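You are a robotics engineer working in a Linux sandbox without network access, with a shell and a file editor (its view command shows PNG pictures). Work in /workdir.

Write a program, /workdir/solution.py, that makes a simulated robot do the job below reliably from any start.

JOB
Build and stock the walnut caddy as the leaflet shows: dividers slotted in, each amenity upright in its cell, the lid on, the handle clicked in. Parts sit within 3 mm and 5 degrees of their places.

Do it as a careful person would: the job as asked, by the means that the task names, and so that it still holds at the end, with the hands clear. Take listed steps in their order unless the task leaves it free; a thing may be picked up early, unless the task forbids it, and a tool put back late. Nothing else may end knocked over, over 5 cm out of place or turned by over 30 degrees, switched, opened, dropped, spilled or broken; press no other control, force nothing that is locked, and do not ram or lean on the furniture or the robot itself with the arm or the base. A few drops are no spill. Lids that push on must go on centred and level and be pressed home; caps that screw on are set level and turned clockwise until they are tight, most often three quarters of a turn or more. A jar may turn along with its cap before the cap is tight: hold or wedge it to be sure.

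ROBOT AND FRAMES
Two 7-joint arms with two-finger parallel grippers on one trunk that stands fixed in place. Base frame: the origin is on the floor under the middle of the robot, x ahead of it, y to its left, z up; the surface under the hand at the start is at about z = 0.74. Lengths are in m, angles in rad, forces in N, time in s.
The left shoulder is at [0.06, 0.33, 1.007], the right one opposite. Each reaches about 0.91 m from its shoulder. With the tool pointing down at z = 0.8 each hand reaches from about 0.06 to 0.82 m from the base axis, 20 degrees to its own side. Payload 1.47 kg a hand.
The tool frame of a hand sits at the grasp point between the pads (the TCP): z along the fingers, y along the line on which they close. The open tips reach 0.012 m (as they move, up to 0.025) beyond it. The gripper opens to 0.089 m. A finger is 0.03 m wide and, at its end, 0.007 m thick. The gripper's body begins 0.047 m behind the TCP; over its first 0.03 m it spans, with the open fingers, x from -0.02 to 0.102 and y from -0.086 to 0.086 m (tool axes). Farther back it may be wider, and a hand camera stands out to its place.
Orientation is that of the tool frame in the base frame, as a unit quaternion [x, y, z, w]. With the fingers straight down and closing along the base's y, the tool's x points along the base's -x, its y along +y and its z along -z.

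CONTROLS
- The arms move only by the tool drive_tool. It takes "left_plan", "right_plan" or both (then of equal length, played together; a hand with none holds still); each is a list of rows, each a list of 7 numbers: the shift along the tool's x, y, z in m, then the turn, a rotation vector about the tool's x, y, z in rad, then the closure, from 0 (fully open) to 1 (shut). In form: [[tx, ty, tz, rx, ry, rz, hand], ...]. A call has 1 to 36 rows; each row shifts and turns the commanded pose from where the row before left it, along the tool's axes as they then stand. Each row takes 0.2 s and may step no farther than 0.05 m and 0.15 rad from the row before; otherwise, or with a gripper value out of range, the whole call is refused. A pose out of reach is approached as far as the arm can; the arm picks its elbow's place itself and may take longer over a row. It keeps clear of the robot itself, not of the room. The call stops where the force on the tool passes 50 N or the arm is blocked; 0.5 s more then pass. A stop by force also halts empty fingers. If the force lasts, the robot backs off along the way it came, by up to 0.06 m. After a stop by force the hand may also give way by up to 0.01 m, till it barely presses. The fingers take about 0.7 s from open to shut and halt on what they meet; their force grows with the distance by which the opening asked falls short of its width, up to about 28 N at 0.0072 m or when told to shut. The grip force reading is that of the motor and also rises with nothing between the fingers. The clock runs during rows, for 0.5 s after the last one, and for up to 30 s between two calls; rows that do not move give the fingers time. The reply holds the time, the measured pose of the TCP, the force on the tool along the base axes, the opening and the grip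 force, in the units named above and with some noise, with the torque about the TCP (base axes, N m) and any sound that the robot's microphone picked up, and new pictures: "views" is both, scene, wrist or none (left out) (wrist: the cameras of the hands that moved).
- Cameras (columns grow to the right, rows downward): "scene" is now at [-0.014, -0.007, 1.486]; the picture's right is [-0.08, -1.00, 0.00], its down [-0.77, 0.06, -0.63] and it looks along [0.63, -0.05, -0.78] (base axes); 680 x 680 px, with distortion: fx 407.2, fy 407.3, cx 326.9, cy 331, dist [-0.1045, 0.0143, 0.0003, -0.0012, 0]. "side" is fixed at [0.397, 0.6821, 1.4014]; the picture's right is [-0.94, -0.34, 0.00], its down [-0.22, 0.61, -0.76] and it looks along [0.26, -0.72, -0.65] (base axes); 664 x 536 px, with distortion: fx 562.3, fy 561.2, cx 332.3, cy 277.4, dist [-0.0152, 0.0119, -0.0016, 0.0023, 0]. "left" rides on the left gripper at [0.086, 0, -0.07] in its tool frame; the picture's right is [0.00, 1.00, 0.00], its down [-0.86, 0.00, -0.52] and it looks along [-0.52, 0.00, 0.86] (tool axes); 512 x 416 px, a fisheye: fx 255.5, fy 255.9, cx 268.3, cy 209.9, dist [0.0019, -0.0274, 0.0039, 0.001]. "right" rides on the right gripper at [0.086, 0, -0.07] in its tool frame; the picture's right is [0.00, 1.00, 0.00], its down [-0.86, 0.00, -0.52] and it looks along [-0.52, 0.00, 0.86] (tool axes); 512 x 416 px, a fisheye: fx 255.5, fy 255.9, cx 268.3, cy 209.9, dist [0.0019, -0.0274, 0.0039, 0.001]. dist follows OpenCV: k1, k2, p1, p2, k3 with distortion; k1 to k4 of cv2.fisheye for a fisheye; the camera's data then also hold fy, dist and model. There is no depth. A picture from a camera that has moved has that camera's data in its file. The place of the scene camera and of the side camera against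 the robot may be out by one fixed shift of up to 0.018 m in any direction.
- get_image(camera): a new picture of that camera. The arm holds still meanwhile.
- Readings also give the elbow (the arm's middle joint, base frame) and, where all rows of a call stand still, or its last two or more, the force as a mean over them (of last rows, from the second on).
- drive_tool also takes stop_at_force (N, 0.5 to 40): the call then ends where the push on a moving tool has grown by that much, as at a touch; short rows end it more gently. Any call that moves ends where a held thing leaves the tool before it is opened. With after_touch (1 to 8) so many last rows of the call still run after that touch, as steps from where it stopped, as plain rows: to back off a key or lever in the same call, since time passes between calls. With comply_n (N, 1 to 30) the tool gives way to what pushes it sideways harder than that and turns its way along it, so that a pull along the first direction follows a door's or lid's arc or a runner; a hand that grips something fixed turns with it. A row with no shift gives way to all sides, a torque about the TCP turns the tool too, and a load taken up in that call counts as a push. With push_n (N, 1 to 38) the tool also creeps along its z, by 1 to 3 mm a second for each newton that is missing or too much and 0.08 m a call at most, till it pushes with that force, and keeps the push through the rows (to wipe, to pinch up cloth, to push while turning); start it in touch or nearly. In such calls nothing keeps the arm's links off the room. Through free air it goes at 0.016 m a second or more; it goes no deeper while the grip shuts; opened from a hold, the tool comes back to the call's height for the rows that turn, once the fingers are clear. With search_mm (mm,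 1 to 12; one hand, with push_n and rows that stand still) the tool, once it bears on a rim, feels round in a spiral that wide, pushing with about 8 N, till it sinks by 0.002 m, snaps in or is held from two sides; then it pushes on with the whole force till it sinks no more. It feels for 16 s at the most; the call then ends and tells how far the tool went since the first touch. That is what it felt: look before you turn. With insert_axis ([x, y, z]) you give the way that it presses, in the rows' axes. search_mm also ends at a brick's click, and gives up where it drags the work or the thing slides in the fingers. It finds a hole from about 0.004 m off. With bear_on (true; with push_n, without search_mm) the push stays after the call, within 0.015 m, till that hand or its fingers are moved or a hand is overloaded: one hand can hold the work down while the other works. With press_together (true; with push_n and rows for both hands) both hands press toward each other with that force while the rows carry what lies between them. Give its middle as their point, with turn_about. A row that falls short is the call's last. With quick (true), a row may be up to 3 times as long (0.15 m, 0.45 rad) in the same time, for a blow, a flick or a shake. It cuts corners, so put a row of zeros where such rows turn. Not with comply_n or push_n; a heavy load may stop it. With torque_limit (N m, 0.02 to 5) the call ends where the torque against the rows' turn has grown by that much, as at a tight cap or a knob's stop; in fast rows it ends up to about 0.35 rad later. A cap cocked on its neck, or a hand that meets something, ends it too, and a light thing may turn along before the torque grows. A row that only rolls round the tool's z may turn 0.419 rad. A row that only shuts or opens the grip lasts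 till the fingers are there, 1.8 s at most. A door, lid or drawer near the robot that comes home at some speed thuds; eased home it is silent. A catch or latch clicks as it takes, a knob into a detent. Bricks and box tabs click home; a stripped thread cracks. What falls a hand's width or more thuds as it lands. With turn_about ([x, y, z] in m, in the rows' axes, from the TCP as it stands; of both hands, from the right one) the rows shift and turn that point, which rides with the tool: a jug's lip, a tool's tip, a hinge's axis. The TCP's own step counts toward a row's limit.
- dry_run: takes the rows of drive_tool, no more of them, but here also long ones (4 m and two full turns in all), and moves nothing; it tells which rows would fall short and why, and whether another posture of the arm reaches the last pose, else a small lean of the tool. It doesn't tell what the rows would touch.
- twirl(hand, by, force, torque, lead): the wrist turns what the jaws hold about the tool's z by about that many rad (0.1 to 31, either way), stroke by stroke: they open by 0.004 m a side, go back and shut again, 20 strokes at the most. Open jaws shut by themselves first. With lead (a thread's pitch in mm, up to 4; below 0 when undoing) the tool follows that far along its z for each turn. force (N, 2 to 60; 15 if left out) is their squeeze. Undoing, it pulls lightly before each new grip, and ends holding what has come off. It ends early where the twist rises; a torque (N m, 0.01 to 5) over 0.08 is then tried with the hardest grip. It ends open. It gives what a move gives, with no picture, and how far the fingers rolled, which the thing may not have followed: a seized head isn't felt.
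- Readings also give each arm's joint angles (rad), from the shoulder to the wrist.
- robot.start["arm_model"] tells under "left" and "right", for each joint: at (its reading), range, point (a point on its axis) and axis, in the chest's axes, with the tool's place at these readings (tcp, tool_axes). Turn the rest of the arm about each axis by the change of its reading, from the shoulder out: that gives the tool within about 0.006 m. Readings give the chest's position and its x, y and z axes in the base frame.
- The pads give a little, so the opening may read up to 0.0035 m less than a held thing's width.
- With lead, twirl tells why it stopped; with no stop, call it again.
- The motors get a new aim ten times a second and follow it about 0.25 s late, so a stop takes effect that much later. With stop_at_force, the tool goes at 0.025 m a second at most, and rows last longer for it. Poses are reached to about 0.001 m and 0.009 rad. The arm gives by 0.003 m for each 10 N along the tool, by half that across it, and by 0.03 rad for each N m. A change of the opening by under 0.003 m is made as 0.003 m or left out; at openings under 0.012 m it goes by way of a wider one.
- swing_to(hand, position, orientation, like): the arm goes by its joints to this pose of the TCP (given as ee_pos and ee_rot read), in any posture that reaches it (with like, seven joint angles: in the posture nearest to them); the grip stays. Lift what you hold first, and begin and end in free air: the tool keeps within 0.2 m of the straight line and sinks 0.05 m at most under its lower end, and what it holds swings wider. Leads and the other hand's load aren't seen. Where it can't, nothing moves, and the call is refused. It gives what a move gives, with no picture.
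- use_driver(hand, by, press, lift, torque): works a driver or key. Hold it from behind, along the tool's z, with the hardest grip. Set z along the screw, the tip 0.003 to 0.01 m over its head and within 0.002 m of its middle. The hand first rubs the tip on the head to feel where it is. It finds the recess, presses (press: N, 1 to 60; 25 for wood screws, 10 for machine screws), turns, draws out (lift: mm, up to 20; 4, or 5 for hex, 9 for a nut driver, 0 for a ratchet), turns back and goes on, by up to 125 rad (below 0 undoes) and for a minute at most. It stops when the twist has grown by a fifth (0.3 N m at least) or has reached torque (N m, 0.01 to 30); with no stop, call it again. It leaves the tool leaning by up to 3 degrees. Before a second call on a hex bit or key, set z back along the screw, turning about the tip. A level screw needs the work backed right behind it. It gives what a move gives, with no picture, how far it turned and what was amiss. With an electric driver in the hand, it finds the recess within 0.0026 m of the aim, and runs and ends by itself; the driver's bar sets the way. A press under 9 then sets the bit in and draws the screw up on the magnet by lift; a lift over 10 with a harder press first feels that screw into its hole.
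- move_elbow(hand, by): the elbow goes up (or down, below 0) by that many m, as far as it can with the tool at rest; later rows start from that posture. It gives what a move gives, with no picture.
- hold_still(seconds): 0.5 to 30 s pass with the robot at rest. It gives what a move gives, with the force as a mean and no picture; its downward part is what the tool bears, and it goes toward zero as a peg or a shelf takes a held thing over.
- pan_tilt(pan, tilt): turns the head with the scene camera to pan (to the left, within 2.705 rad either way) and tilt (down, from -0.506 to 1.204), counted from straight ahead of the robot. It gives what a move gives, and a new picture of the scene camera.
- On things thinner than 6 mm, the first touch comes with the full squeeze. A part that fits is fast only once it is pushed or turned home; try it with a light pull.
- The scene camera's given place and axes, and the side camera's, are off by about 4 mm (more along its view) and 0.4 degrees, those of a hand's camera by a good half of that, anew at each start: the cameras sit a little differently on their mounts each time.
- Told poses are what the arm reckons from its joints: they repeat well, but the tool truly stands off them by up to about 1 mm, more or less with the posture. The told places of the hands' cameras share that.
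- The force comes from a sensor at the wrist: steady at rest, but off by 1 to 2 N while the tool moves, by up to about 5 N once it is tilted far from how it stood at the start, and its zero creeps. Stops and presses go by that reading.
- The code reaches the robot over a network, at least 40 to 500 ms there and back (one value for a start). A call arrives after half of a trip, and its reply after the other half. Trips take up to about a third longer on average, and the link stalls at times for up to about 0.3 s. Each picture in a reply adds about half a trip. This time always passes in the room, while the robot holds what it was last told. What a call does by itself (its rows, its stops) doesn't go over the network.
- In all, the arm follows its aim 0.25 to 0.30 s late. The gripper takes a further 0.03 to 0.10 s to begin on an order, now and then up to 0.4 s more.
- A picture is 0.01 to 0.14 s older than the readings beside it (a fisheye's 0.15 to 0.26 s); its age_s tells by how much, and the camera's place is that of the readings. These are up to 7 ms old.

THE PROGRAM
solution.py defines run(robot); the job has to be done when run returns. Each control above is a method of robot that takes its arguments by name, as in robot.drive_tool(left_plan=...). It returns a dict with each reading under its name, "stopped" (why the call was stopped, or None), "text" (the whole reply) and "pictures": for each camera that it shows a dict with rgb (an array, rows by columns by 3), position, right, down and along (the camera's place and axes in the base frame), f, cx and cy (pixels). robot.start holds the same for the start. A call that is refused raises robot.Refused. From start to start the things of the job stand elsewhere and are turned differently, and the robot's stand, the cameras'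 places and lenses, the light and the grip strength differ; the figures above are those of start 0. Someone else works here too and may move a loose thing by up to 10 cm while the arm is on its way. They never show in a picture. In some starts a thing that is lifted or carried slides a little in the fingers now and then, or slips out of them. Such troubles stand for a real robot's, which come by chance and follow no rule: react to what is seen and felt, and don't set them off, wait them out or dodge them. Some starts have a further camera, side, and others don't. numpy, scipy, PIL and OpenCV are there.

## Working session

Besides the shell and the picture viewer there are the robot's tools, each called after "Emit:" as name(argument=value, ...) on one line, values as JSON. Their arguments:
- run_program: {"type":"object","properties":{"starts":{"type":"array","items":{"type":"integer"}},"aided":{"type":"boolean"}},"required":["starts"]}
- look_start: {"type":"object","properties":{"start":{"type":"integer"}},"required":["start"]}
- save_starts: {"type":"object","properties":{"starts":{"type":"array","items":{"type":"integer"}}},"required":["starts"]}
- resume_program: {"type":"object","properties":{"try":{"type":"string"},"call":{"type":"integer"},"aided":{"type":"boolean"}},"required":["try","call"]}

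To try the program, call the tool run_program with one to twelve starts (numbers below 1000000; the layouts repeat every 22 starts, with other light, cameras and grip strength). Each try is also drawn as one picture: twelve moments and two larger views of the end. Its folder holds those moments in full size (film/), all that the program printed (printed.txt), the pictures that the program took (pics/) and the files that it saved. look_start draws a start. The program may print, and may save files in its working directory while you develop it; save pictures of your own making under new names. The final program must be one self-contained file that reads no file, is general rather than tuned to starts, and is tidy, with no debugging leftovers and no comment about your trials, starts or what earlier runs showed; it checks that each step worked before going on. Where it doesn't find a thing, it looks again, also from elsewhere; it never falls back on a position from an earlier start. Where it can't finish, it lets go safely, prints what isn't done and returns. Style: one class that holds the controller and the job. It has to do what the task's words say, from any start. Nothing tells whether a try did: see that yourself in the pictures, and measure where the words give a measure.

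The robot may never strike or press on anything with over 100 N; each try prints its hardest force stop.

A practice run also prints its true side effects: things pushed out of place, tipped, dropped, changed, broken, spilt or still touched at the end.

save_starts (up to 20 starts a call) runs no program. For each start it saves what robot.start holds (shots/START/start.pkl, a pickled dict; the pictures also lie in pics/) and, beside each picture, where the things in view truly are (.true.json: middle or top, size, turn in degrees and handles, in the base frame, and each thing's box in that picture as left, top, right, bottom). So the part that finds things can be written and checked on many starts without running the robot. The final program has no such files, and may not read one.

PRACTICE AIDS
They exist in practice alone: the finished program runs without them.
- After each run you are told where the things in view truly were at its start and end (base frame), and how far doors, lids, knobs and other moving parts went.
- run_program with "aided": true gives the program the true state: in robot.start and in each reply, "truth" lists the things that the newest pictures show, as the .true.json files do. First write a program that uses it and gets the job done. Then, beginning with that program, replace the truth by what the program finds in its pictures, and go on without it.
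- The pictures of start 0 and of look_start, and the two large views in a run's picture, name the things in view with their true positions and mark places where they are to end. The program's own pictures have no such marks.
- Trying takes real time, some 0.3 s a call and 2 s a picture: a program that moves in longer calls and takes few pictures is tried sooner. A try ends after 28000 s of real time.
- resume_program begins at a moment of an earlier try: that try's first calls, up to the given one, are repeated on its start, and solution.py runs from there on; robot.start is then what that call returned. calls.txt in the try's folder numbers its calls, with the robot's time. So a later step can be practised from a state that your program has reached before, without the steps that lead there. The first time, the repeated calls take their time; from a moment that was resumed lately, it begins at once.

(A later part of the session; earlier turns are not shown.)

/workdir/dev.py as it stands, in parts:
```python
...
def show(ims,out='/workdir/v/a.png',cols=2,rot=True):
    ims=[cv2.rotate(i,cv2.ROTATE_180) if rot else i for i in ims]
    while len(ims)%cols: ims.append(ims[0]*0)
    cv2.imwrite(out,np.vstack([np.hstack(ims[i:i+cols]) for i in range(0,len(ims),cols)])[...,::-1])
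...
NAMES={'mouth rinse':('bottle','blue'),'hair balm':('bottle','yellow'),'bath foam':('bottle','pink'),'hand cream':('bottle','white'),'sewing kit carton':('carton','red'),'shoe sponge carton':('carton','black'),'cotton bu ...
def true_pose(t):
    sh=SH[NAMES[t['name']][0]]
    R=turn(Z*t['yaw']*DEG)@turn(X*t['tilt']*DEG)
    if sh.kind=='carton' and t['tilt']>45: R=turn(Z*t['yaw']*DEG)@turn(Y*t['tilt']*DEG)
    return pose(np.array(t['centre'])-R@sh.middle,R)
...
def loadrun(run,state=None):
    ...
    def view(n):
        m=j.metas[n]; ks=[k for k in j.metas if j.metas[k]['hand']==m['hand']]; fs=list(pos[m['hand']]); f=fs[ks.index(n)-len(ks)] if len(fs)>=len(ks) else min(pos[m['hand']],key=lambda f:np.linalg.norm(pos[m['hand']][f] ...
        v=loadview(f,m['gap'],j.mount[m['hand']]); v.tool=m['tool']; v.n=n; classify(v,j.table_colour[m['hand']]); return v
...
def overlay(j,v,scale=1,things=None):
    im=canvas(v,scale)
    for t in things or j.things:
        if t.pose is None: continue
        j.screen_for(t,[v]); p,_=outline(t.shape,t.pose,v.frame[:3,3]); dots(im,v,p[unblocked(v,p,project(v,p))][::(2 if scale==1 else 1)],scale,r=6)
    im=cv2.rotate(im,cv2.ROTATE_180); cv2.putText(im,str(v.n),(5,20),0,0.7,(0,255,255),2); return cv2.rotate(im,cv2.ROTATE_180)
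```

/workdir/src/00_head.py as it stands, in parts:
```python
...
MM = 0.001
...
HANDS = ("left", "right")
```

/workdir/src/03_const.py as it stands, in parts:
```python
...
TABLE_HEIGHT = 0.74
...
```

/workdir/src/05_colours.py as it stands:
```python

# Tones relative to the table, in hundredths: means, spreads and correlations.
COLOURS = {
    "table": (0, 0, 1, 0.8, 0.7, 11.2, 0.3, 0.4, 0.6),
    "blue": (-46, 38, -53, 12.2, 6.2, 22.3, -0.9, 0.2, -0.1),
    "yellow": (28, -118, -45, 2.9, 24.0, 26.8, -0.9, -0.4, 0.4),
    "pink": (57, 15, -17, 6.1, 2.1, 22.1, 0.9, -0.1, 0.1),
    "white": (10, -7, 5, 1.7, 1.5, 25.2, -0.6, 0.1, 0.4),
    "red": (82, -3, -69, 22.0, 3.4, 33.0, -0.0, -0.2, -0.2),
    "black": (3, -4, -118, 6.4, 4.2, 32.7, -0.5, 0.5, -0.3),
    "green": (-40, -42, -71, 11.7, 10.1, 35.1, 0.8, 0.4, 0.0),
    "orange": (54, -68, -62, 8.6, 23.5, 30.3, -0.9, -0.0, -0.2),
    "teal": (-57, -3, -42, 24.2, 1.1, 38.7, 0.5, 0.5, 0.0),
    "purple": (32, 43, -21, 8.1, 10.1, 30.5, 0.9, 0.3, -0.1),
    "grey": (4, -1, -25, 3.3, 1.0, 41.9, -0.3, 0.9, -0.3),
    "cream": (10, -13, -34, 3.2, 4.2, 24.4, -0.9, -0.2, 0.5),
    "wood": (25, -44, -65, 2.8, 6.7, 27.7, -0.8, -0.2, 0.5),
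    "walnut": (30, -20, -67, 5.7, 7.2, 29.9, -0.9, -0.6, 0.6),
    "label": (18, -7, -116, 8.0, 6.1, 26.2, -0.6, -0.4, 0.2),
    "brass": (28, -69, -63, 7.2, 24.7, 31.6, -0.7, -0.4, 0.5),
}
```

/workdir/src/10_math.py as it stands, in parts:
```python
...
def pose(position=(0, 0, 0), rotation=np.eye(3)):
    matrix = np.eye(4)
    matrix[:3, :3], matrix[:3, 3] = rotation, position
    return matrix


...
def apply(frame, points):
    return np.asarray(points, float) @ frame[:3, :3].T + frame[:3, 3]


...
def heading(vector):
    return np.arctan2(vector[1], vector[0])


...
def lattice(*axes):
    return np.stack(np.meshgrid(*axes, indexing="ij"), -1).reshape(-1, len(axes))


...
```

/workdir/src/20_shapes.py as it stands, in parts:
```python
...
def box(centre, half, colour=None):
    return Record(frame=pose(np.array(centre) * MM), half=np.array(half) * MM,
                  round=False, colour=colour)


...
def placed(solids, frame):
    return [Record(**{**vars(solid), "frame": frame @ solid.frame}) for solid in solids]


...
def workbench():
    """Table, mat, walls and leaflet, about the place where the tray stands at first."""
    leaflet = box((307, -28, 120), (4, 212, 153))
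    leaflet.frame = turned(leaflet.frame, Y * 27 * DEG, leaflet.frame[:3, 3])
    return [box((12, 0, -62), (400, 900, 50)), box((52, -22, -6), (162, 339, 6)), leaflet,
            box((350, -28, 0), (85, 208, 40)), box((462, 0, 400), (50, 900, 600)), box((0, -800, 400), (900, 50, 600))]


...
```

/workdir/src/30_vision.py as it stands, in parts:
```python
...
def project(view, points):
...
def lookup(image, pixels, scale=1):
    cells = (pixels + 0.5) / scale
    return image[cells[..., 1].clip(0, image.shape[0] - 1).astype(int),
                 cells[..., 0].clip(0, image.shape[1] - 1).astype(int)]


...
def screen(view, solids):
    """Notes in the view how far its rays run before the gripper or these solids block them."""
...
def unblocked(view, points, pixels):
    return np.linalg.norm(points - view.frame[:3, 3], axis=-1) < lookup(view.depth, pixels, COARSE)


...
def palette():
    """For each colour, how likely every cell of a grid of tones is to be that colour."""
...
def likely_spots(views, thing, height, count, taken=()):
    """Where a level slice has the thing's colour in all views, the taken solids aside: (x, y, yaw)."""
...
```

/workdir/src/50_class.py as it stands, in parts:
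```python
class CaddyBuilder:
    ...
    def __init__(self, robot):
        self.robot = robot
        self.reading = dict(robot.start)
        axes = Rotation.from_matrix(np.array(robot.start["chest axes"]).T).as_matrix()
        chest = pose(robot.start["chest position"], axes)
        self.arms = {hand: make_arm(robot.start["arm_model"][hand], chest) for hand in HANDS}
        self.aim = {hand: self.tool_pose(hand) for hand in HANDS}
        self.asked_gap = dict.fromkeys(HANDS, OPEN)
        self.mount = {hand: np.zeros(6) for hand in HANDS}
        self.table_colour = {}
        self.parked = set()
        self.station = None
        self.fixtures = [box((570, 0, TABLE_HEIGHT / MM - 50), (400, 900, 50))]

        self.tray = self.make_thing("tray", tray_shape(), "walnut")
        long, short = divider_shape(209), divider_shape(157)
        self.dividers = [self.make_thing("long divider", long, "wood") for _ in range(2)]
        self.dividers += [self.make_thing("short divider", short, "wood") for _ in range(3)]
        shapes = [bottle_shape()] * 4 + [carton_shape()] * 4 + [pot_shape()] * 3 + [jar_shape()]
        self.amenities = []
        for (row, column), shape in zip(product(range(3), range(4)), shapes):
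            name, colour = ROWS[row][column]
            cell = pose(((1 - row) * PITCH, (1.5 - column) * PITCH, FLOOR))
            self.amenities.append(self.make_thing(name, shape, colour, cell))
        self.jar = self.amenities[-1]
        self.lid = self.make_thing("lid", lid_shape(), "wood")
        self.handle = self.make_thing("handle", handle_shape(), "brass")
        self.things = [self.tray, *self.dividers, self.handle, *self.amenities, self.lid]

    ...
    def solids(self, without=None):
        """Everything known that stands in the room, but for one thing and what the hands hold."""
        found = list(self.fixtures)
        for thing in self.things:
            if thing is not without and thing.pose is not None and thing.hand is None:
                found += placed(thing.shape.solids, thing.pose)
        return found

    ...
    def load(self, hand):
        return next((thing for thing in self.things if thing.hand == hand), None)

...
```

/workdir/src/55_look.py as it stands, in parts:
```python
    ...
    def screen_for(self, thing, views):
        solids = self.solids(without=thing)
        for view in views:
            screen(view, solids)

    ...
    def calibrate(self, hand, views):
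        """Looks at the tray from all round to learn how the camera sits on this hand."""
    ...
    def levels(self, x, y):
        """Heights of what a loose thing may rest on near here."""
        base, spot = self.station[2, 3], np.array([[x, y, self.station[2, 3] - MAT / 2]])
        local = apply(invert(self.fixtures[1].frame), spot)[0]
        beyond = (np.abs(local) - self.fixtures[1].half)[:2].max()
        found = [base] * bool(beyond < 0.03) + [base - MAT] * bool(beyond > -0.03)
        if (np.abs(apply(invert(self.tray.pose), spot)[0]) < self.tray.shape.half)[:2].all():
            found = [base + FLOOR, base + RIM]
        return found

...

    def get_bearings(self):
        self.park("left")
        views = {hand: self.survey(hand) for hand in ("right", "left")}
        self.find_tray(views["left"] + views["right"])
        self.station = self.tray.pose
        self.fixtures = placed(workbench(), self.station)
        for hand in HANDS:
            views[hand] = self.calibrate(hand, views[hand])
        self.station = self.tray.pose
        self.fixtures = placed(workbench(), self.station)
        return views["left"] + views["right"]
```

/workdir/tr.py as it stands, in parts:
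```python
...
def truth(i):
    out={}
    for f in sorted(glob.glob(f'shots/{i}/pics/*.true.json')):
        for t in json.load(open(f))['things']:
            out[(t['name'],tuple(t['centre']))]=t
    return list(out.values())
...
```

View /workdir/start0/pics/000_scene.png

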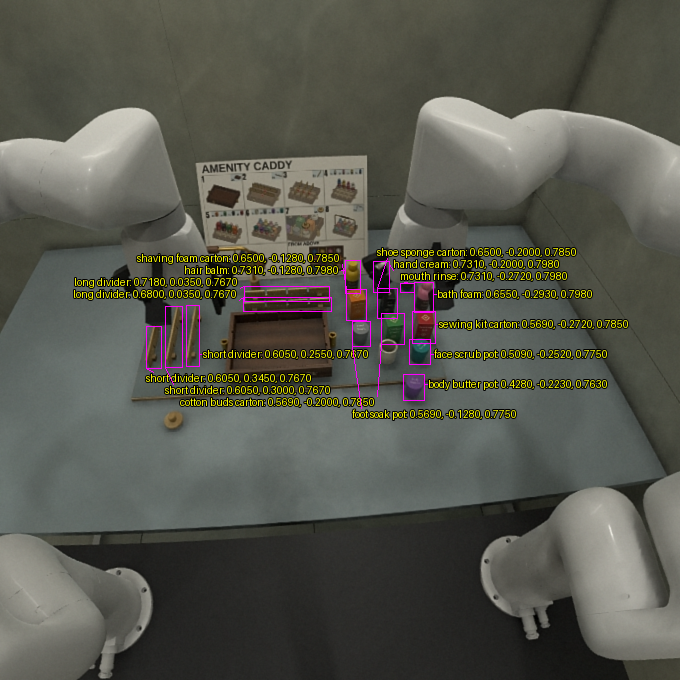

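```bash
cd /workdir && cat tr.py samples.py train.py mkcol.sh; ls runs runs/008_start14 v shots; python - <<'E'
from tr import truth
for t in truth(0): print(t)
E
```

```text
import json,glob,sys,pickle
def truth(i):
    out={}
    for f in sorted(glob.glob(f'shots/{i}/pics/*.true.json')):
        for t in json.load(open(f))['things']:
            out[(t['name'],tuple(t['centre']))]=t
    return list(out.values())
if __name__=='__main__':
    for i in range(24):
        T=truth(i)
        d=pickle.load(open(f'shots/{i}/start.pkl','rb'))
        print('==',i,len(T),'side' in d['pictures'],d['left_ee_pos'],d['right_ee_pos'],d['chest position'])
        s=''
        for t in sorted(T,key=lambda t:t['name']):
            if 'divider' in t['name']:
                s+=f" {t['name'][0]}{t['centre'][:2]}{t['yaw']:.0f}"
        print(s, T[0]['foot_top_z'])
        s=''
        for t in sorted(T,key=lambda t:t['name']):
            if 'divider' not in t['name'] and (t['tilt']!=0 ):
                s+=f" {t['name']}{t['centre']} yaw{t['yaw']:.0f} tilt{t['tilt']} {t['foot_top_z']};"
        if s: print('   LYING',s)
from dev import *
from tr import truth
def collect(v,table,things,S,shrink=2.5*MM):
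    rays,shown,shape=pixel_rays(v.lens,*v.image.shape[:2]); screen(v,[]); eye=v.frame[:3,3]; rays=rays@v.frame[:3,:3].T
    sol=[];lab=[];own=[]
    for k,(col,sh,F) in enumerate(things):
        for s in placed(sh.solids,F): sol.append(s); lab.append(col if s.colour=='own' else s.colour); own.append(k)
    lab=np.array(lab+['none']);own=np.array(own+[-1])
    d0,w0=cast(eye,rays,sol); d1,w1=cast(eye,rays,sol,3*MM); d2,w2=cast(eye,rays,sol,-1.2*MM)
    ok=(v.depth.ravel()>0.2)&(lab[w0]==lab[w1])&(lab[w0]==lab[w2])
    t=balanced(v,table); px=lattice(np.arange(1.0,v.image.shape[0]+1,3),np.arange(1.0,v.image.shape[1]+1,3))[:,::-1]
    val=lookup(t,px); L=lab[w0].astype(object)
    g=eye+rays*((0.74-eye[2])/rays[:,2])[:,None]
    L[(w1<0)&(rays[:,2]<0)&(g[:,0]>0.2)&(g[:,0]<0.76)&(np.abs(g[:,1])<0.62)&(np.random.rand(len(g))<0.1)]='table'
    for c in set(L[ok]): S.setdefault(c,[]).append(val[ok&(L==c)])
if __name__=='__main__':
  S={}
  for i in range(24):
    T=truth(i); ld=min([t for t in T if t['name']=='long divider'],key=lambda t:t['centre'][0])['centre']; tray=pose([ld[0]-0.122,ld[1]+0.02,0.752])
    things=[(NAMES[t['name']][1],SH[NAMES[t['name']][0]],true_pose(t)) for t in T]+[('walnut',SH['tray'],tray),('brass',SH['handle'],pose(tray[:3,3]+[0.197,0.18,0.008],turn(Z*np.pi/2)))]
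    for cam in ('left','right'):
        v=loadview(f'shots/{i}/pics/000_{cam}'); table=table_tone([v],0.74)
        _,s,m=fit_edges([v],SH['tray'],tray,[1e-6]*6,reaches=(5,4,3,2),mount=np.zeros(6))
        collect(v,table,things,S)
  P='runs/007_start0/pics/'
  T=truth(0); things=[(NAMES[t['name']][1],SH[NAMES[t['name']][0]],true_pose(t)) for t in T]
  things+=[('cream',SH['jar'],pose([0.5135,-0.1808,0.752])),('wood',SH['lid'],pose([0.395,0.274,0.74])),('brass',SH['handle'],pose([0.755,0.235,0.76],turn(Z*np.pi/2))),('walnut',SH['tray'],pose([0.558,0.055,0.752]))]
  for cam,ns,m in (('right',('005','006','007','019','021'),np.load('v/mr.npy')),('left',('026','028','029','030','032','033','035','036','037','039','040','042','043','044'),np.load('v/ml.npy'))):
    V=[loadview(P+n+'_'+cam,err=m) for n in ns]; table=table_tone(V,0.74)
    for v in V: collect(v,table,things,S)
  S={k:np.vstack(v) for k,v in S.items() if k!='none'}; pickle.dump(S,open('v/S0.pkl','wb'))
import pickle,numpy as np,cv2,sys,glob
S={}
for f in sorted(glob.glob('v/S*.pkl')):
    for k,v in pickle.load(open(f,'rb')).items(): S.setdefault(k,[]).append(v)
S={k:np.vstack(v) for k,v in S.items()}
im=np.zeros((700,1500,3),np.uint8)+30
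COL=dict(table=(90,110,110),blue=(0,80,255),yellow=(255,255,0),pink=(255,130,200),white=(255,255,255),red=(255,0,0),black=(120,120,0),green=(0,200,0),orange=(255,140,0),teal=(0,200,200),purple=(160,60,255),grey=(170,170,200),cream=(255,230,160),wood=(200,160,90),walnut=(130,70,30),label=(150,40,90),brass=(160,200,40))
out=[]
for k in COL:
    x=S[k]; mu=np.median(x,0); C=np.cov(x.T)
    for _ in range(30):
        d=np.einsum('ni,ij,nj->n',x-mu,np.linalg.inv(C),x-mu); w=(4+3)/(4+d)
        mu=(w[:,None]*x).sum(0)/w.sum(); C=((x-mu).T*w)@(x-mu)/len(x)
    sd=np.sqrt(np.diag(C)); r=C/np.outer(sd,sd)
    out.append('    "%s": (%s),'%(k,', '.join(['%d'%round(100*a) for a in mu]+['%.1f'%(100*a) for a in sd]+['%.1f'%a for a in (r[0,1],r[0,2],r[1,2])]))); print(out[-1],len(x))
    for p in x[np.random.permutation(len(x))[:1200]]:
        cv2.circle(im,(int(330+p[0]*300),int(230-p[1]*300)),1,COL[k],-1)
        if abs(p[0]-0.1)<0.3 and abs(p[1])<0.3: cv2.circle(im,(int(950+(p[0]-p[1])*900),int(150-p[2]*230)),1,COL[k],-1)
cv2.imwrite('v/a.png',im[...,::-1]); open('v/colours.txt','w').write('\n'.join(out)+'\n')
(printf '\n# Tones relative to the table, in hundredths: means, spreads and correlations.\nCOLOURS = {\n'; cat v/colours.txt; echo '}') > src/05_colours.py
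runs:
003_start12
004_start0
005_start0
006_start0
007_start0
008_start14

runs/008_start14:
calls.txt
film
film.png
metas.pkl
pics
printed.txt
solution.py
state_053.pkl

shots:
0
1
10
11
12
13
14
15
16
17
18
19
2
20
21
22
23
3
4
5
6
7
8
9

v:
S0.pkl
a.png
all0.png
all1.png
all_a.png
all_b.png
b.png
c.png
colours.txt
el.npy
ml.npy
mr.npy
s0.png
s1.png
x.npy
{'name': 'long divider', 'centre': [0.68, 0.035, 0.767], 'size': [0.209, 0.004, 0.03], 'yaw': -90.0, 'tilt': 0, 'foot_top_z': [0.752, 0.782], 'box': [287, 255, 336, 347]}
{'name': 'long divider', 'centre': [0.718, 0.035, 0.767], 'size': [0.209, 0.004, 0.03], 'yaw': -90.0, 'tilt': 0, 'foot_top_z': [0.752, 0.782], 'box': [264, 251, 317, 341]}
{'name': 'short divider', 'centre': [0.605, 0.345, 0.767], 'size': [0.157, 0.004, 0.03], 'yaw': 0.0, 'tilt': 0, 'foot_top_z': [0.752, 0.782], 'box': [221, 441, 338, 496]}
{'name': 'short divider', 'centre': [0.605, 0.3, 0.767], 'size': [0.157, 0.004, 0.03], 'yaw': 0.0, 'tilt': 0, 'foot_top_z': [0.752, 0.782], 'box': [237, 414, 350, 465]}
{'name': 'short divider', 'centre': [0.605, 0.255, 0.767], 'size': [0.157, 0.004, 0.03], 'yaw': 0.0, 'tilt': 0, 'foot_top_z': [0.752, 0.782], 'box': [252, 388, 361, 437]}
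{'name': 'mouth rinse', 'centre': [0.731, -0.272, 0.798], 'size': [0.034, 0.034, 0.092], 'yaw': -110.0, 'tilt': 0, 'foot_top_z': [0.752, 0.844], 'box': [337, 164, 354, 210]}
{'name': 'hair balm', 'centre': [0.731, -0.128, 0.798], 'size': [0.034, 0.034, 0.092], 'yaw': -95.0, 'tilt': 0, 'foot_top_z': [0.752, 0.844], 'box': [311, 201, 329, 249]}
{'name': 'bath foam', 'centre': [0.655, -0.293, 0.798], 'size': [0.034, 0.034, 0.092], 'yaw': 106.0, 'tilt': 0, 'foot_top_z': [0.752, 0.844], 'box': [375, 166, 393, 212]}
{'name': 'hand cream', 'centre': [0.731, -0.2, 0.798], 'size': [0.034, 0.034, 0.092], 'yaw': -65.0, 'tilt': 0, 'foot_top_z': [0.752, 0.844], 'box': [325, 182, 342, 228]}
{'name': 'sewing kit carton', 'centre': [0.569, -0.272, 0.785], 'size': [0.036, 0.036, 0.066], 'yaw': -97.0, 'tilt': 0, 'foot_top_z': [0.752, 0.818], 'box': [411, 187, 436, 228]}
{'name': 'shoe sponge carton', 'centre': [0.65, -0.2, 0.785], 'size': [0.036, 0.036, 0.066], 'yaw': -92.0, 'tilt': 0, 'foot_top_z': [0.752, 0.818], 'box': [361, 198, 385, 239]}
{'name': 'cotton buds carton', 'centre': [0.569, -0.2, 0.785], 'size': [0.036, 0.036, 0.066], 'yaw': -87.0, 'tilt': 0, 'foot_top_z': [0.752, 0.818], 'box': [401, 206, 426, 247]}
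{'name': 'shaving foam carton', 'centre': [0.65, -0.128, 0.785], 'size': [0.036, 0.036, 0.066], 'yaw': -82.0, 'tilt': 0, 'foot_top_z': [0.752, 0.818], 'box': [349, 218, 373, 260]}
{'name': 'face scrub pot', 'centre': [0.509, -0.252, 0.775], 'size': [0.038, 0.038, 0.046], 'yaw': -52.0, 'tilt': 0, 'foot_top_z': [0.752, 0.798], 'box': [439, 208, 461, 237]}
{'name': 'body butter pot', 'centre': [0.428, -0.223, 0.763], 'size': [0.038, 0.038, 0.046], 'yaw': -104.0, 'tilt': 0, 'foot_top_z': [0.74, 0.786], 'box': [485, 229, 500, 259]}
{'name': 'foot soak pot', 'centre': [0.569, -0.128, 0.775], 'size': [0.038, 0.038, 0.046], 'yaw': -90.0, 'tilt': 0, 'foot_top_z': [0.752, 0.798], 'box': [392, 237, 415, 268]}
```

```bash
cd /workdir && cat > t.py <<'E'
from dev import *
from tr import truth
ims=[]
for i in range(24):
    T=truth(i); ld=min([t for t in T if t['name']=='long divider'],key=lambda t:t['centre'][0])['centre']; tray=pose([ld[0]-0.122,ld[1]+0.02,0.752])
    d=json.load(open(f'shots/{i}/pics/000_scene.json')); im=cv2.imread(f'shots/{i}/pics/000_scene.png')
    L=placed(workbench(),tray)[2]
    g=lattice([-0.004],np.linspace(0.21,-0.21,300),np.linspace(0.15,-0.15,220)).reshape(300,220,3).transpose(1,0,2)
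    P=apply(L.frame,g.reshape(-1,3))
    R=np.array([d['right'],d['down'],d['along']]); c=(P-d['position'])@R.T
    u=cv2.projectPoints(c,np.zeros(3),np.zeros(3),np.array([[d['f'],0,d['cx']],[0,d['fy'],d['cy']],[0,0,1]]),np.array(d['dist']))[0].reshape(220,300,2).astype(np.float32)
    o=cv2.remap(im,u[...,0],u[...,1],cv2.INTER_CUBIC); o=np.clip(255*(o/np.percentile(o,90)*0.9)**0.7,0,255).astype(np.uint8)
    cv2.putText(o,str(i),(3,215),0,0.7,(0,255,255),2); ims.append(o)
cv2.imwrite('v/a.png',np.vstack([np.hstack(ims[k:k+6]) for k in range(0,24,6)]))
E
python t.py && echo ok
```

```text
ok
```

View /workdir/v/a.png

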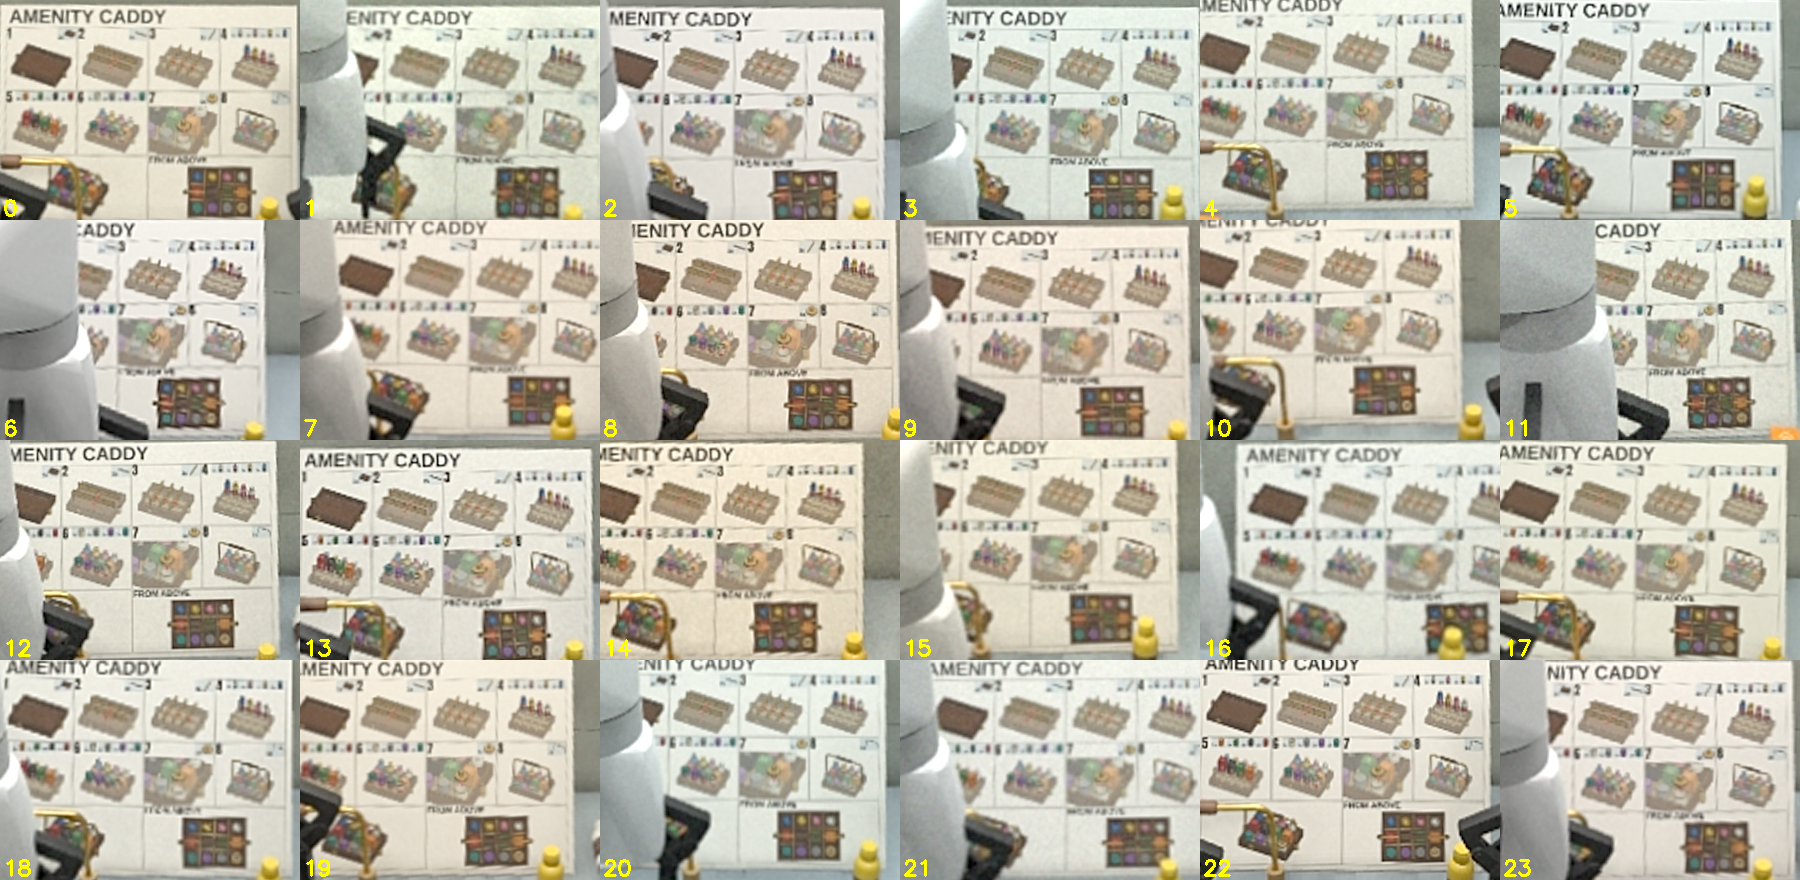

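```bash
cd /workdir && cat > t.py <<'E'
from dev import *
from tr import truth
for i in range(22):
    T=truth(i); ld=min([t for t in T if t['name']=='long divider'],key=lambda t:t['centre'][0])['centre']; tray=np.array([ld[0]-0.122,ld[1]+0.02,0.752])
    s='%2d tray %.3f %.3f n%d'%(i,*tray[:2],len(T))
    for t in T:
        c=np.array(t['centre']); r=min(np.hypot(c[0]-0.06,c[1]-y) for y in(-.33,.33))
        if t['tilt']>5 or r>0.76:
            a=true_pose(t)[:3,2]
            s+=' | %s (%.2f %.2f z%.3f) r%.2f %s'%(NAMES[t['name']][1]+' '+NAMES[t['name']][0],*c[:2],t['foot_top_z'][0],r,'ax%.0f'%(np.degrees(heading(a))%180) if t['tilt']>5 else 'up')
    s+=' cartons '+str([t['yaw'] for t in T if 'carton' in t['name']])
    print(s)
E
python t.py; cat runs/008_start14/printed.txt | tail -30
```

```text
 0 tray 0.558 0.055 n16 cartons [-97.0, -92.0, -87.0, -82.0]
 1 tray 0.558 -0.045 n16 | blue bottle (0.84 -0.40 z0.733) r0.78 ax179 | pink bottle (0.69 -0.48 z0.733) r0.64 ax86 | white bottle (0.83 -0.31 z0.733) r0.77 ax3 cartons [-97.0, -92.0, -87.0, -57.0]
 2 tray 0.558 0.105 n16 | blue bottle (0.84 -0.31 z0.733) r0.78 ax3 cartons [-101.0, -92.0, -87.0, 128.0]
 3 tray 0.558 0.055 n16 | purple pot (0.39 -0.28 z0.731) r0.34 ax179 cartons [-97.0, -92.0, 47.0, -82.0]
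 4 tray 0.558 0.155 n16 cartons [-97.0, -92.0, -87.0, 175.0]
 5 tray 0.558 0.055 n16 | pink bottle (0.62 -0.38 z0.733) r0.57 ax89 cartons [-97.0, 143.0, -87.0, -103.0]
 6 tray 0.558 -0.045 n16 | white bottle (0.83 -0.34 z0.733) r0.77 ax2 cartons [-85.0, -92.0, -87.0, -20.0]
 7 tray 0.558 0.105 n16 | blue bottle (0.65 -0.33 z0.733) r0.59 ax86 cartons [-97.0, -67.0, -87.0, 20.0]
 8 tray 0.558 0.005 n16 | white bottle (0.83 -0.28 z0.733) r0.77 ax1 cartons [-97.0, -119.0, -87.0, 158.0]
 9 tray 0.558 0.055 n16 cartons [178.0, -43.0, -87.0, -82.0]
10 tray 0.558 0.055 n16 | blue bottle (0.75 -0.38 z0.733) r0.69 ax88 cartons [82.0, 138.0, -87.0, -82.0]
11 tray 0.558 -0.045 n16 cartons [-97.0, -106.0, -87.0, 83.0]
12 tray 0.558 0.055 n16 | pink bottle (0.65 -0.38 z0.733) r0.59 ax96 | white bottle (0.84 -0.20 z0.733) r0.79 ax179 | teal pot (0.40 -0.28 z0.731) r0.35 ax7 cartons [-97.0, -92.0, -87.0, -106.0]
13 tray 0.558 0.055 n16 | blue bottle (0.70 -0.36 z0.733) r0.64 ax91 | pink bottle (0.63 -0.36 z0.733) r0.57 ax86 | teal pot (0.55 -0.35 z0.735) r0.49 ax94 cartons [-68.0, 150.0, -87.0, -82.0]
14 tray 0.608 0.155 n16 | blue bottle (0.74 -0.28 z0.733) r0.69 ax87 | yellow bottle (0.78 -0.03 z0.752) r0.78 up | pink bottle (0.69 -0.26 z0.733) r0.63 ax93 | white bottle (0.87 -0.12 z0.737) r0.84 ax2 cartons [-97.0, -159.0, -87.0, -71.0]
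15 tray 0.608 0.105 n16 | blue bottle (0.88 -0.22 z0.733) r0.83 ax180 | yellow bottle (0.79 -0.06 z0.752) r0.78 up cartons [-97.0, -92.0, -87.0, -138.0]
16 tray 0.558 0.055 n16 | blue bottle (0.82 -0.25 z0.740) r0.77 ax180 | teal pot (0.41 -0.27 z0.735) r0.36 ax10 cartons [-93.0, -92.0, -87.0, -82.0]
17 tray 0.558 0.055 n16 | black carton (0.82 -0.29 z0.740) r0.76 ax161 | purple pot (0.50 -0.36 z0.731) r0.44 ax92 cartons [-97.0, -19.0, -87.0, -82.0]
18 tray 0.558 0.055 n16 | blue bottle (0.82 -0.31 z0.733) r0.76 ax1 cartons [-97.0, -92.0, 14.0, -82.0]
19 tray 0.558 0.105 n16 | white bottle (0.84 -0.17 z0.733) r0.80 ax180 | teal pot (0.40 -0.22 z0.731) r0.36 ax175 cartons [-91.0, 99.0, 25.0, 5.0]
20 tray 0.558 0.005 n16 | teal pot (0.49 -0.39 z0.731) r0.44 ax87 cartons [-97.0, -172.0, -87.0, -82.0]
21 tray 0.558 0.105 n16 | teal pot (0.40 -0.08 z0.732) r0.43 ax179 cartons [-97.0, -146.0, -87.0, -85.0]
  #39 t89 swing r [0.4577, 0.0345, 1.0298] F [-0.3, 0.1, -0.2] gap 0.0888 0.2  stops so far: 1
  #40 t91 drive r [0.583, 0.1497, 0.9313] F [-0.1, 0.1, 0.1] gap 0.0888 0.1  stops so far: 1
  #42 t94 drive r [0.5679, 0.1068, 0.9213] F [-0.1, 0.5, 0.2] gap 0.0888 0.1  stops so far: 1
  #44 t97 drive r [0.5835, 0.1069, 0.8724] F [-0.1, 0.3, 0.0] gap 0.0888 0.1  stops so far: 1
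  #46 t100 drive r [0.613, 0.1071, 0.9416] F [0.1, 0.0, 0.1] gap 0.0888 0.1  stops so far: 1
  #48 t103 drive r [0.5652, 0.1133, 0.9218] F [-0.1, 0.3, 0.0] gap 0.0888 0.2  stops so far: 1
  #50 t106 drive r [0.5661, 0.1316, 0.872] F [-0.1, 0.2, -0.1] gap 0.0888 0.0  stops so far: 1
  #52 t110 drive r [0.55, 0.1301, 0.9216] F [-0.2, 0.3, -0.1] gap 0.0888 0.0  stops so far: 1
tray [0.6082 0.1551 0.7520] tilt 0.0 az -97 yaw -0.0 {'left': array([ 0.0003, -0.0018, -0.005 , -0.0041,  0.0013,  0.002 ]), 'right': array([ 0.0021,  0.001 , -0.0017, -0.0007, -0.0009,  0.    ])} [15, 17, 20, 22, 24, 26, 28, 30, 32, 34, 36, 4, 6, 9, 11, 41, 43, 45, 47, 49, 51, 53]
== mark bearings call 53 t110 cpu 3
long divider True 1.29 [0.7302 0.1355 0.7522] tilt 0.1 az -164 yaw 90.0 1.0
long divider True 1.23 [0.7679 0.1355 0.7524] tilt 0.1 az -7 yaw 90.0 0.9
short divider True 1.2 [0.7301 0.1492 0.7522] tilt 0.0 az -175 yaw 90.0 1.0
short divider True 1.2 [0.7301 0.1493 0.7522] tilt 0.0 az 173 yaw 90.0 1.0
short divider True 1.2 [0.7300 0.1097 0.7527] tilt 0.0 az -144 yaw 90.0 1.0
handle True 1.06 [0.8057 0.3349 0.7598] tilt 0.1 az -77 yaw 90.4 1.1
mouth rinse True 1.07 [0.7463 -0.2323 0.7569] tilt 88.3 az -92 yaw 91.7 1.0
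hair balm True 1.21 [0.7826 -0.0293 0.7516] tilt 0.1 az 113 yaw 0.0 1.0
bath foam True 1.06 [0.6867 -0.2174 0.7567] tilt 88.3 az -90 yaw 90.9 1.0
hand cream True 0.95 [0.8809 -0.0661 0.7568] tilt 89.8 az 101 yaw 98.6 1.4
sewing kit True 1.24 [0.6191 -0.1718 0.7517] tilt 0.0 az -117 yaw -6.9 1.1
shoe sponge True 1.08 [0.6877 -0.1178 0.7510] tilt 0.1 az 137 yaw 21.7 1.1
cotton buds True 1.3 [0.6195 -0.1004 0.7514] tilt 0.1 az 73 yaw 3.0 1.0
shaving foam True 1.36 [0.6988 -0.0179 0.7513] tilt 0.1 az 112 yaw 19.4 1.0
face scrub True 1.17 [0.4435 -0.1136 0.7396] tilt 0.1 az 48 yaw -0.0 0.9
body butter True 1.25 [0.5179 -0.1922 0.7516] tilt 0.1 az 92 yaw 0.0 0.9
foot soak True 1.0 [0.6195 -0.0284 0.7513] tilt 0.2 az 82 yaw -0.0 1.0
cream jar True 1.2 [0.4621 -0.0399 0.7399] tilt 0.1 az 17 yaw -0.0 0.9
lid True 0.85 [0.4875 0.3827 0.7507] tilt 0.0 az -47 yaw 0.0 0.6
== mark end call 53 t110 cpu 22
```

```bash
cd /workdir && cat > t.py <<'E'
from dev import *
j=loadrun('008_start14')
show([overlay(j,j.view(n),2) for n in (4,6,9,11)],cols=2)
E
python t.py; python - <<'E'
import sys; sys.path.insert(0,'/workdir')
from tr import truth
for t in truth(14):
    if t['tilt']>5: print(t)
E
```

```text
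{'name': 'mouth rinse', 'centre': [0.744, -0.277, 0.756], 'size': [0.034, 0.034, 0.092], 'yaw': -3.0, 'tilt': 91, 'foot_top_z': [0.733, 0.779], 'box': [443, 175, 485, 204]}
{'name': 'bath foam', 'centre': [0.686, -0.263, 0.756], 'size': [0.034, 0.034, 0.092], 'yaw': -177.0, 'tilt': 91, 'foot_top_z': [0.733, 0.779], 'box': [457, 194, 498, 226]}
{'name': 'hand cream', 'centre': [0.872, -0.125, 0.757], 'size': [0.034, 0.034, 0.092], 'yaw': 92.0, 'tilt': 90, 'foot_top_z': [0.737, 0.777], 'box': [353, 168, 390, 203]}
```

View /workdir/v/a.png

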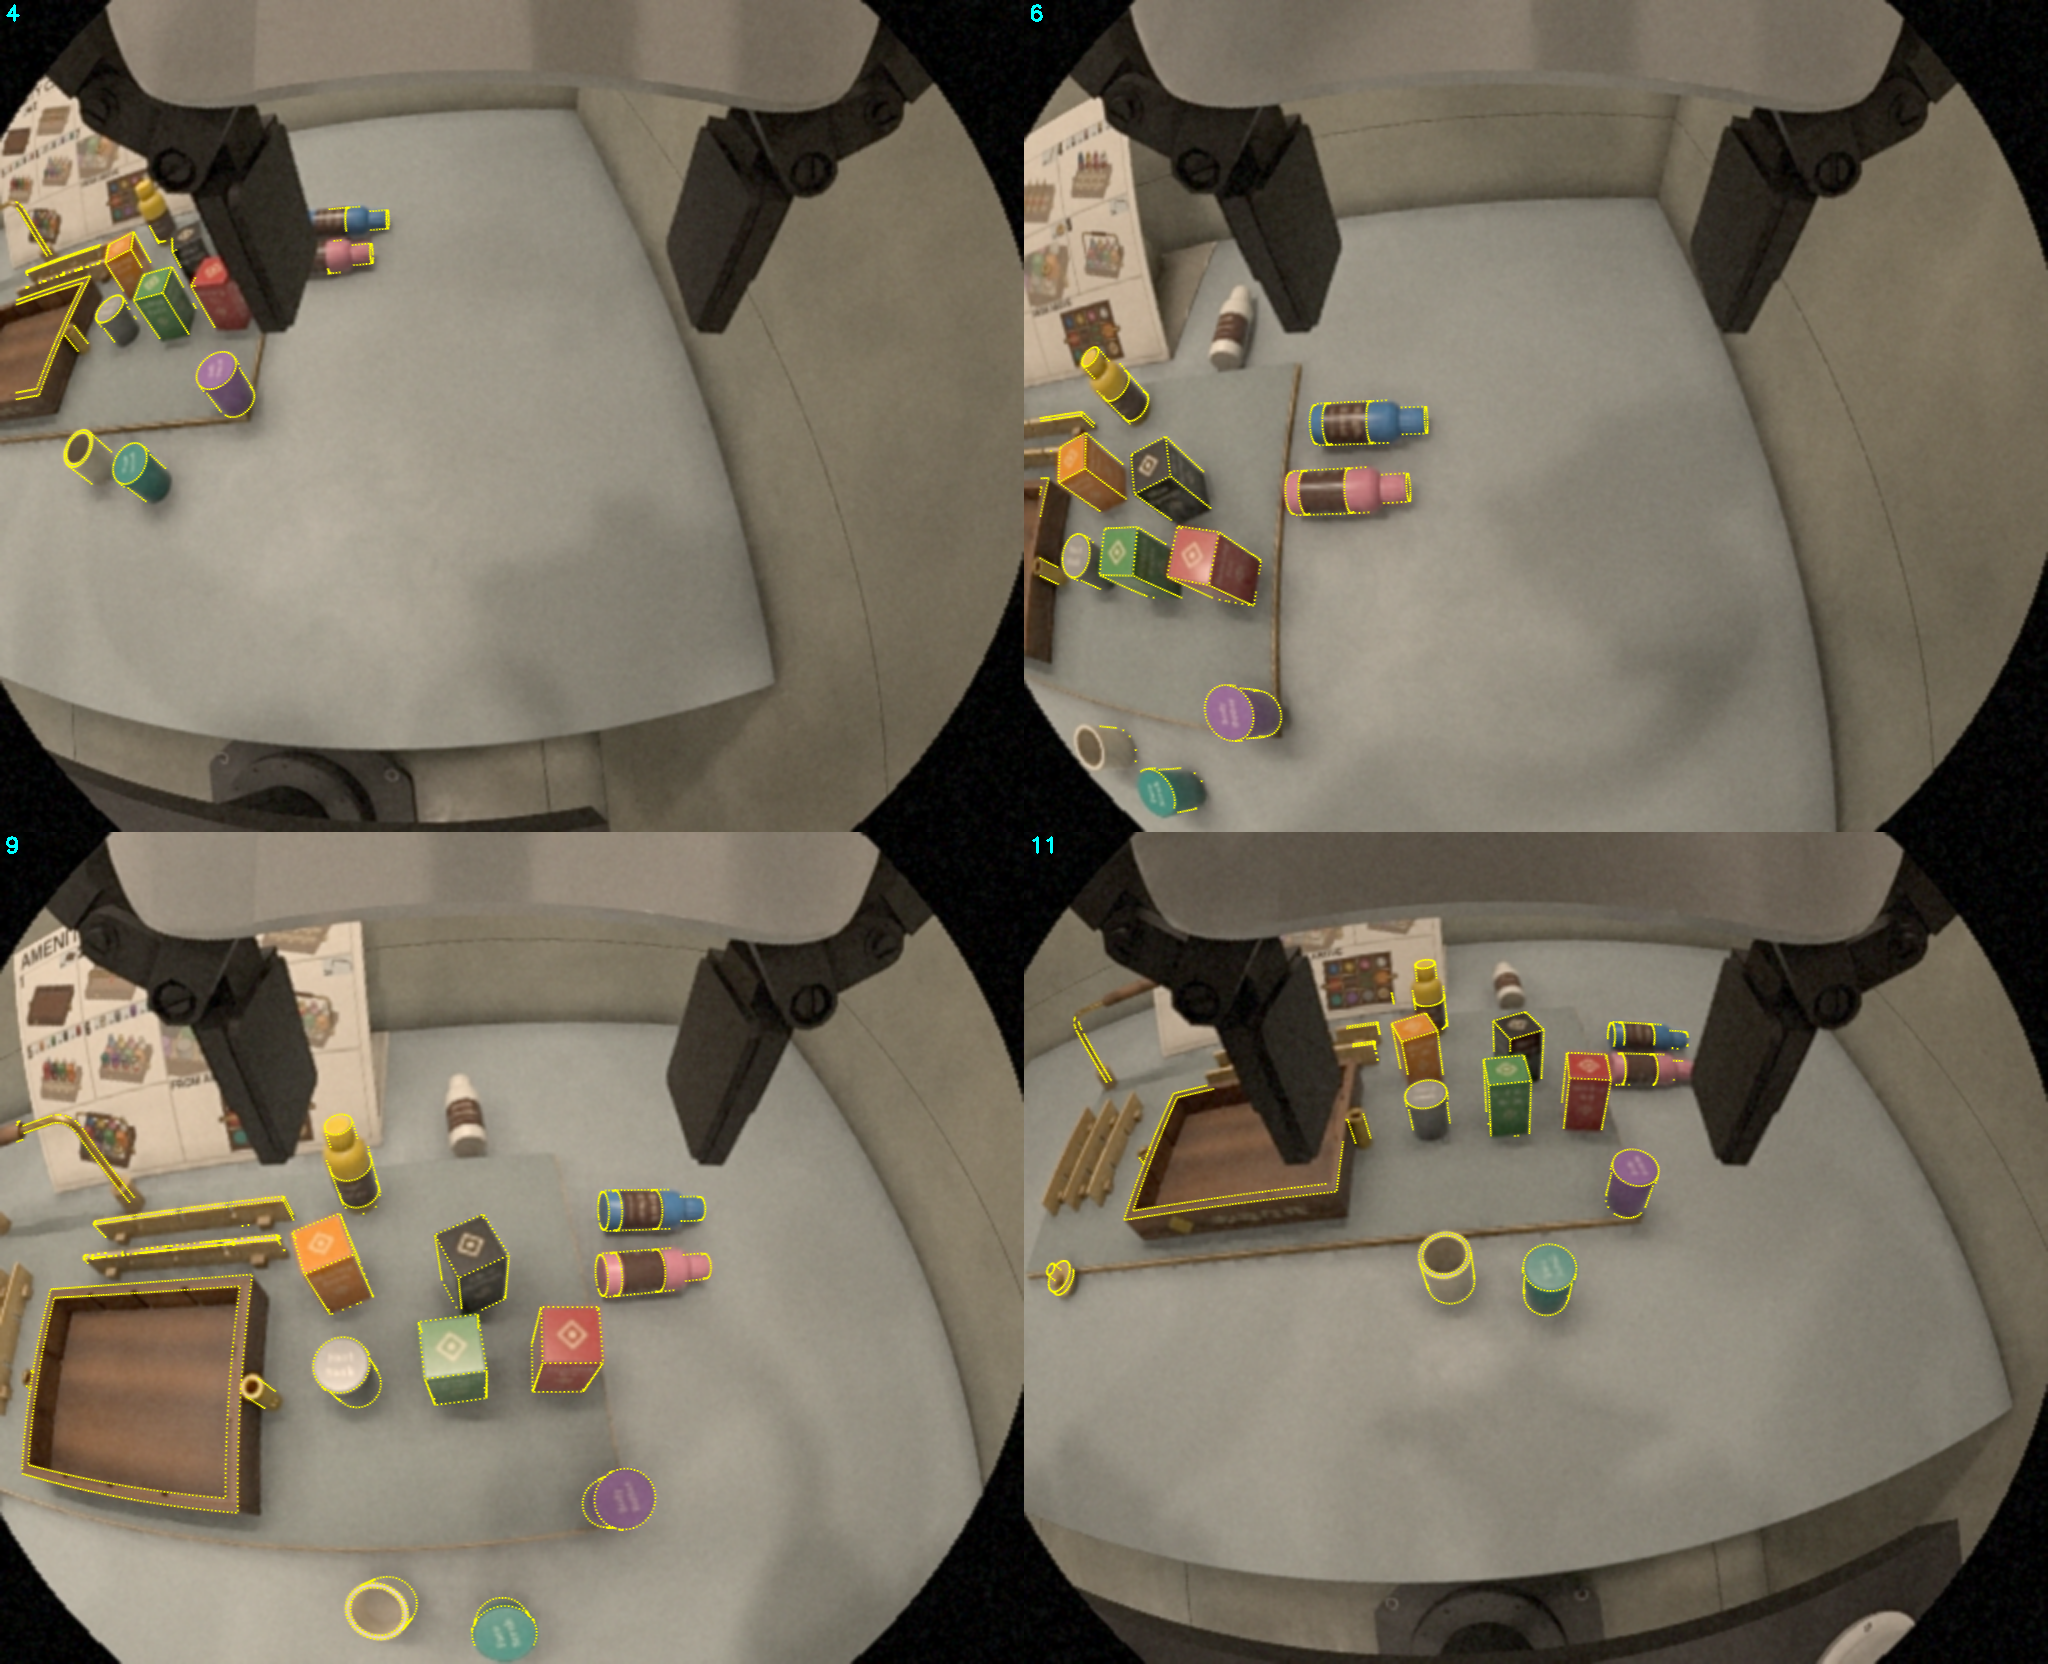

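```bash
cd /workdir && python - <<'E'
import re
p='src/55_look.py'; s=open(p).read()
s=s.replace("""        solids = self.solids(without=thing)
        for view in views:
            screen(view, solids)""","""        solids = self.solids(without=thing)[len(self.tops):]
        for view in views:
            screen(view, solids)""")
s=s.replace("self.fixtures[1]","self.tops[1]")
s=s.replace("""        self.station = self.tray.pose
        self.fixtures = placed(workbench(), self.station)
        for hand in HANDS:
            views[hand] = self.calibrate(hand, views[hand])
        self.station = self.tray.pose
        self.fixtures = placed(workbench(), self.station)
""","""        self.furnish()
        for hand in HANDS:
            views[hand] = self.calibrate(hand, views[hand])
        self.furnish()
""")
s=s.replace("""    def get_bearings(self):""","""    def furnish(self):
        self.station = self.tray.pose
        self.tops, self.fixtures = (placed(solids, self.station) for solids in workbench())

    def get_bearings(self):""")
open(p,'w').write(s)
p='src/50_class.py'; s=open(p).read()
s=s.replace("self.fixtures = [box((570, 0, TABLE_HEIGHT / MM - 50), (400, 900, 50))]","self.tops = [box((570, 0, TABLE_HEIGHT / MM - 50), (400, 900, 50))]\n        self.fixtures = []")
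s=s.replace("found = list(self.fixtures)","found = self.tops + self.fixtures")
open(p,'w').write(s)
p='src/20_shapes.py'; s=open(p).read()
s=s.replace("""    return [box((12, 0, -62), (400, 900, 50)), box((52, -22, -6), (162, 339, 6)), leaflet,
            box((350, -28, 0), (85, 208, 40)), box((462, 0, 400), (50, 900, 600)), box((0, -800, 400), (900, 50, 600))]""","""    tops = [box((12, 0, -62), (400, 900, 50)), box((52, -22, -6), (162, 339, 6))]
    return tops, [leaflet, box((350, -28, 0), (85, 208, 40)), box((462, 0, 400), (50, 900, 600)),
                  box((0, -800, 400), (900, 50, 600))]""")
open(p,'w').write(s)
E
cat > t.py <<'E'
from dev import *
j=loadrun('008_start14',53); j.furnish()
V=[j.view(n) for n in j.metas]
t=j.dividers[0]
j.screen_for(t,V)
ims=[]
for h in (0.016,0.027):
    step=3*MM; xs,ys=np.arange(0.4,0.9,step),np.arange(-0.05,0.55,step)
    points=lattice(xs,ys,[0.752+h]); chart=palette()['wood']; total,weight=0,0.5
    for view in V:
        px=project(view,points); seen=unblocked(view,points,px); total,weight=total+seen*chart[lookup(view.cells,px)],weight+seen
    layer=(total/weight).reshape(len(xs),len(ys))
    ims.append(cv2.cvtColor(cv2.resize(np.uint8(layer*255),None,fx=4,fy=4,interpolation=cv2.INTER_NEAREST),cv2.COLOR_GRAY2RGB))
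    for t in j.dividers[0],j.dividers[2]:
        print(h,np.array(likely_spots(V,t,0.752+h,8)))
show(ims)
E
python t.py
```

```text
0.016 [[ 0.762   0.135   1.5708]
 [ 0.726   0.135   1.5708]
 [ 0.66    0.354   0.    ]
 [ 0.657   0.354   0.    ]
 [ 0.651   0.447   0.    ]
 [ 0.654   0.402   0.    ]
 [ 0.708   0.447   0.    ]
 [ 0.588   0.372  -1.5184]]
0.016 [[0.762  0.156  1.5708]
 [0.762  0.117  1.5708]
 [0.726  0.114  1.5708]
 [0.726  0.156  1.5708]
 [0.657  0.354  0.    ]
 [0.657  0.447  0.    ]
 [0.657  0.402  0.    ]
 [0.585  0.411  1.5708]]
0.027 [[ 0.726   0.135   1.5708]
 [ 0.759   0.138   1.5184]
 [ 0.639   0.447   0.    ]
 [ 0.708   0.447   0.    ]
 [ 0.651   0.357   0.    ]
 [ 0.636   0.402   0.    ]
 [ 0.72    0.252  -1.5184]
 [ 0.723   0.393   0.6283]]
0.027 [[0.723  0.156  1.5708]
 [0.723  0.117  1.5708]
 [0.654  0.447  0.    ]
 [0.759  0.156  1.5708]
 [0.759  0.114  1.5708]
 [0.654  0.357  0.    ]
 [0.654  0.402  0.    ]
 [0.732  0.447  0.    ]]
```

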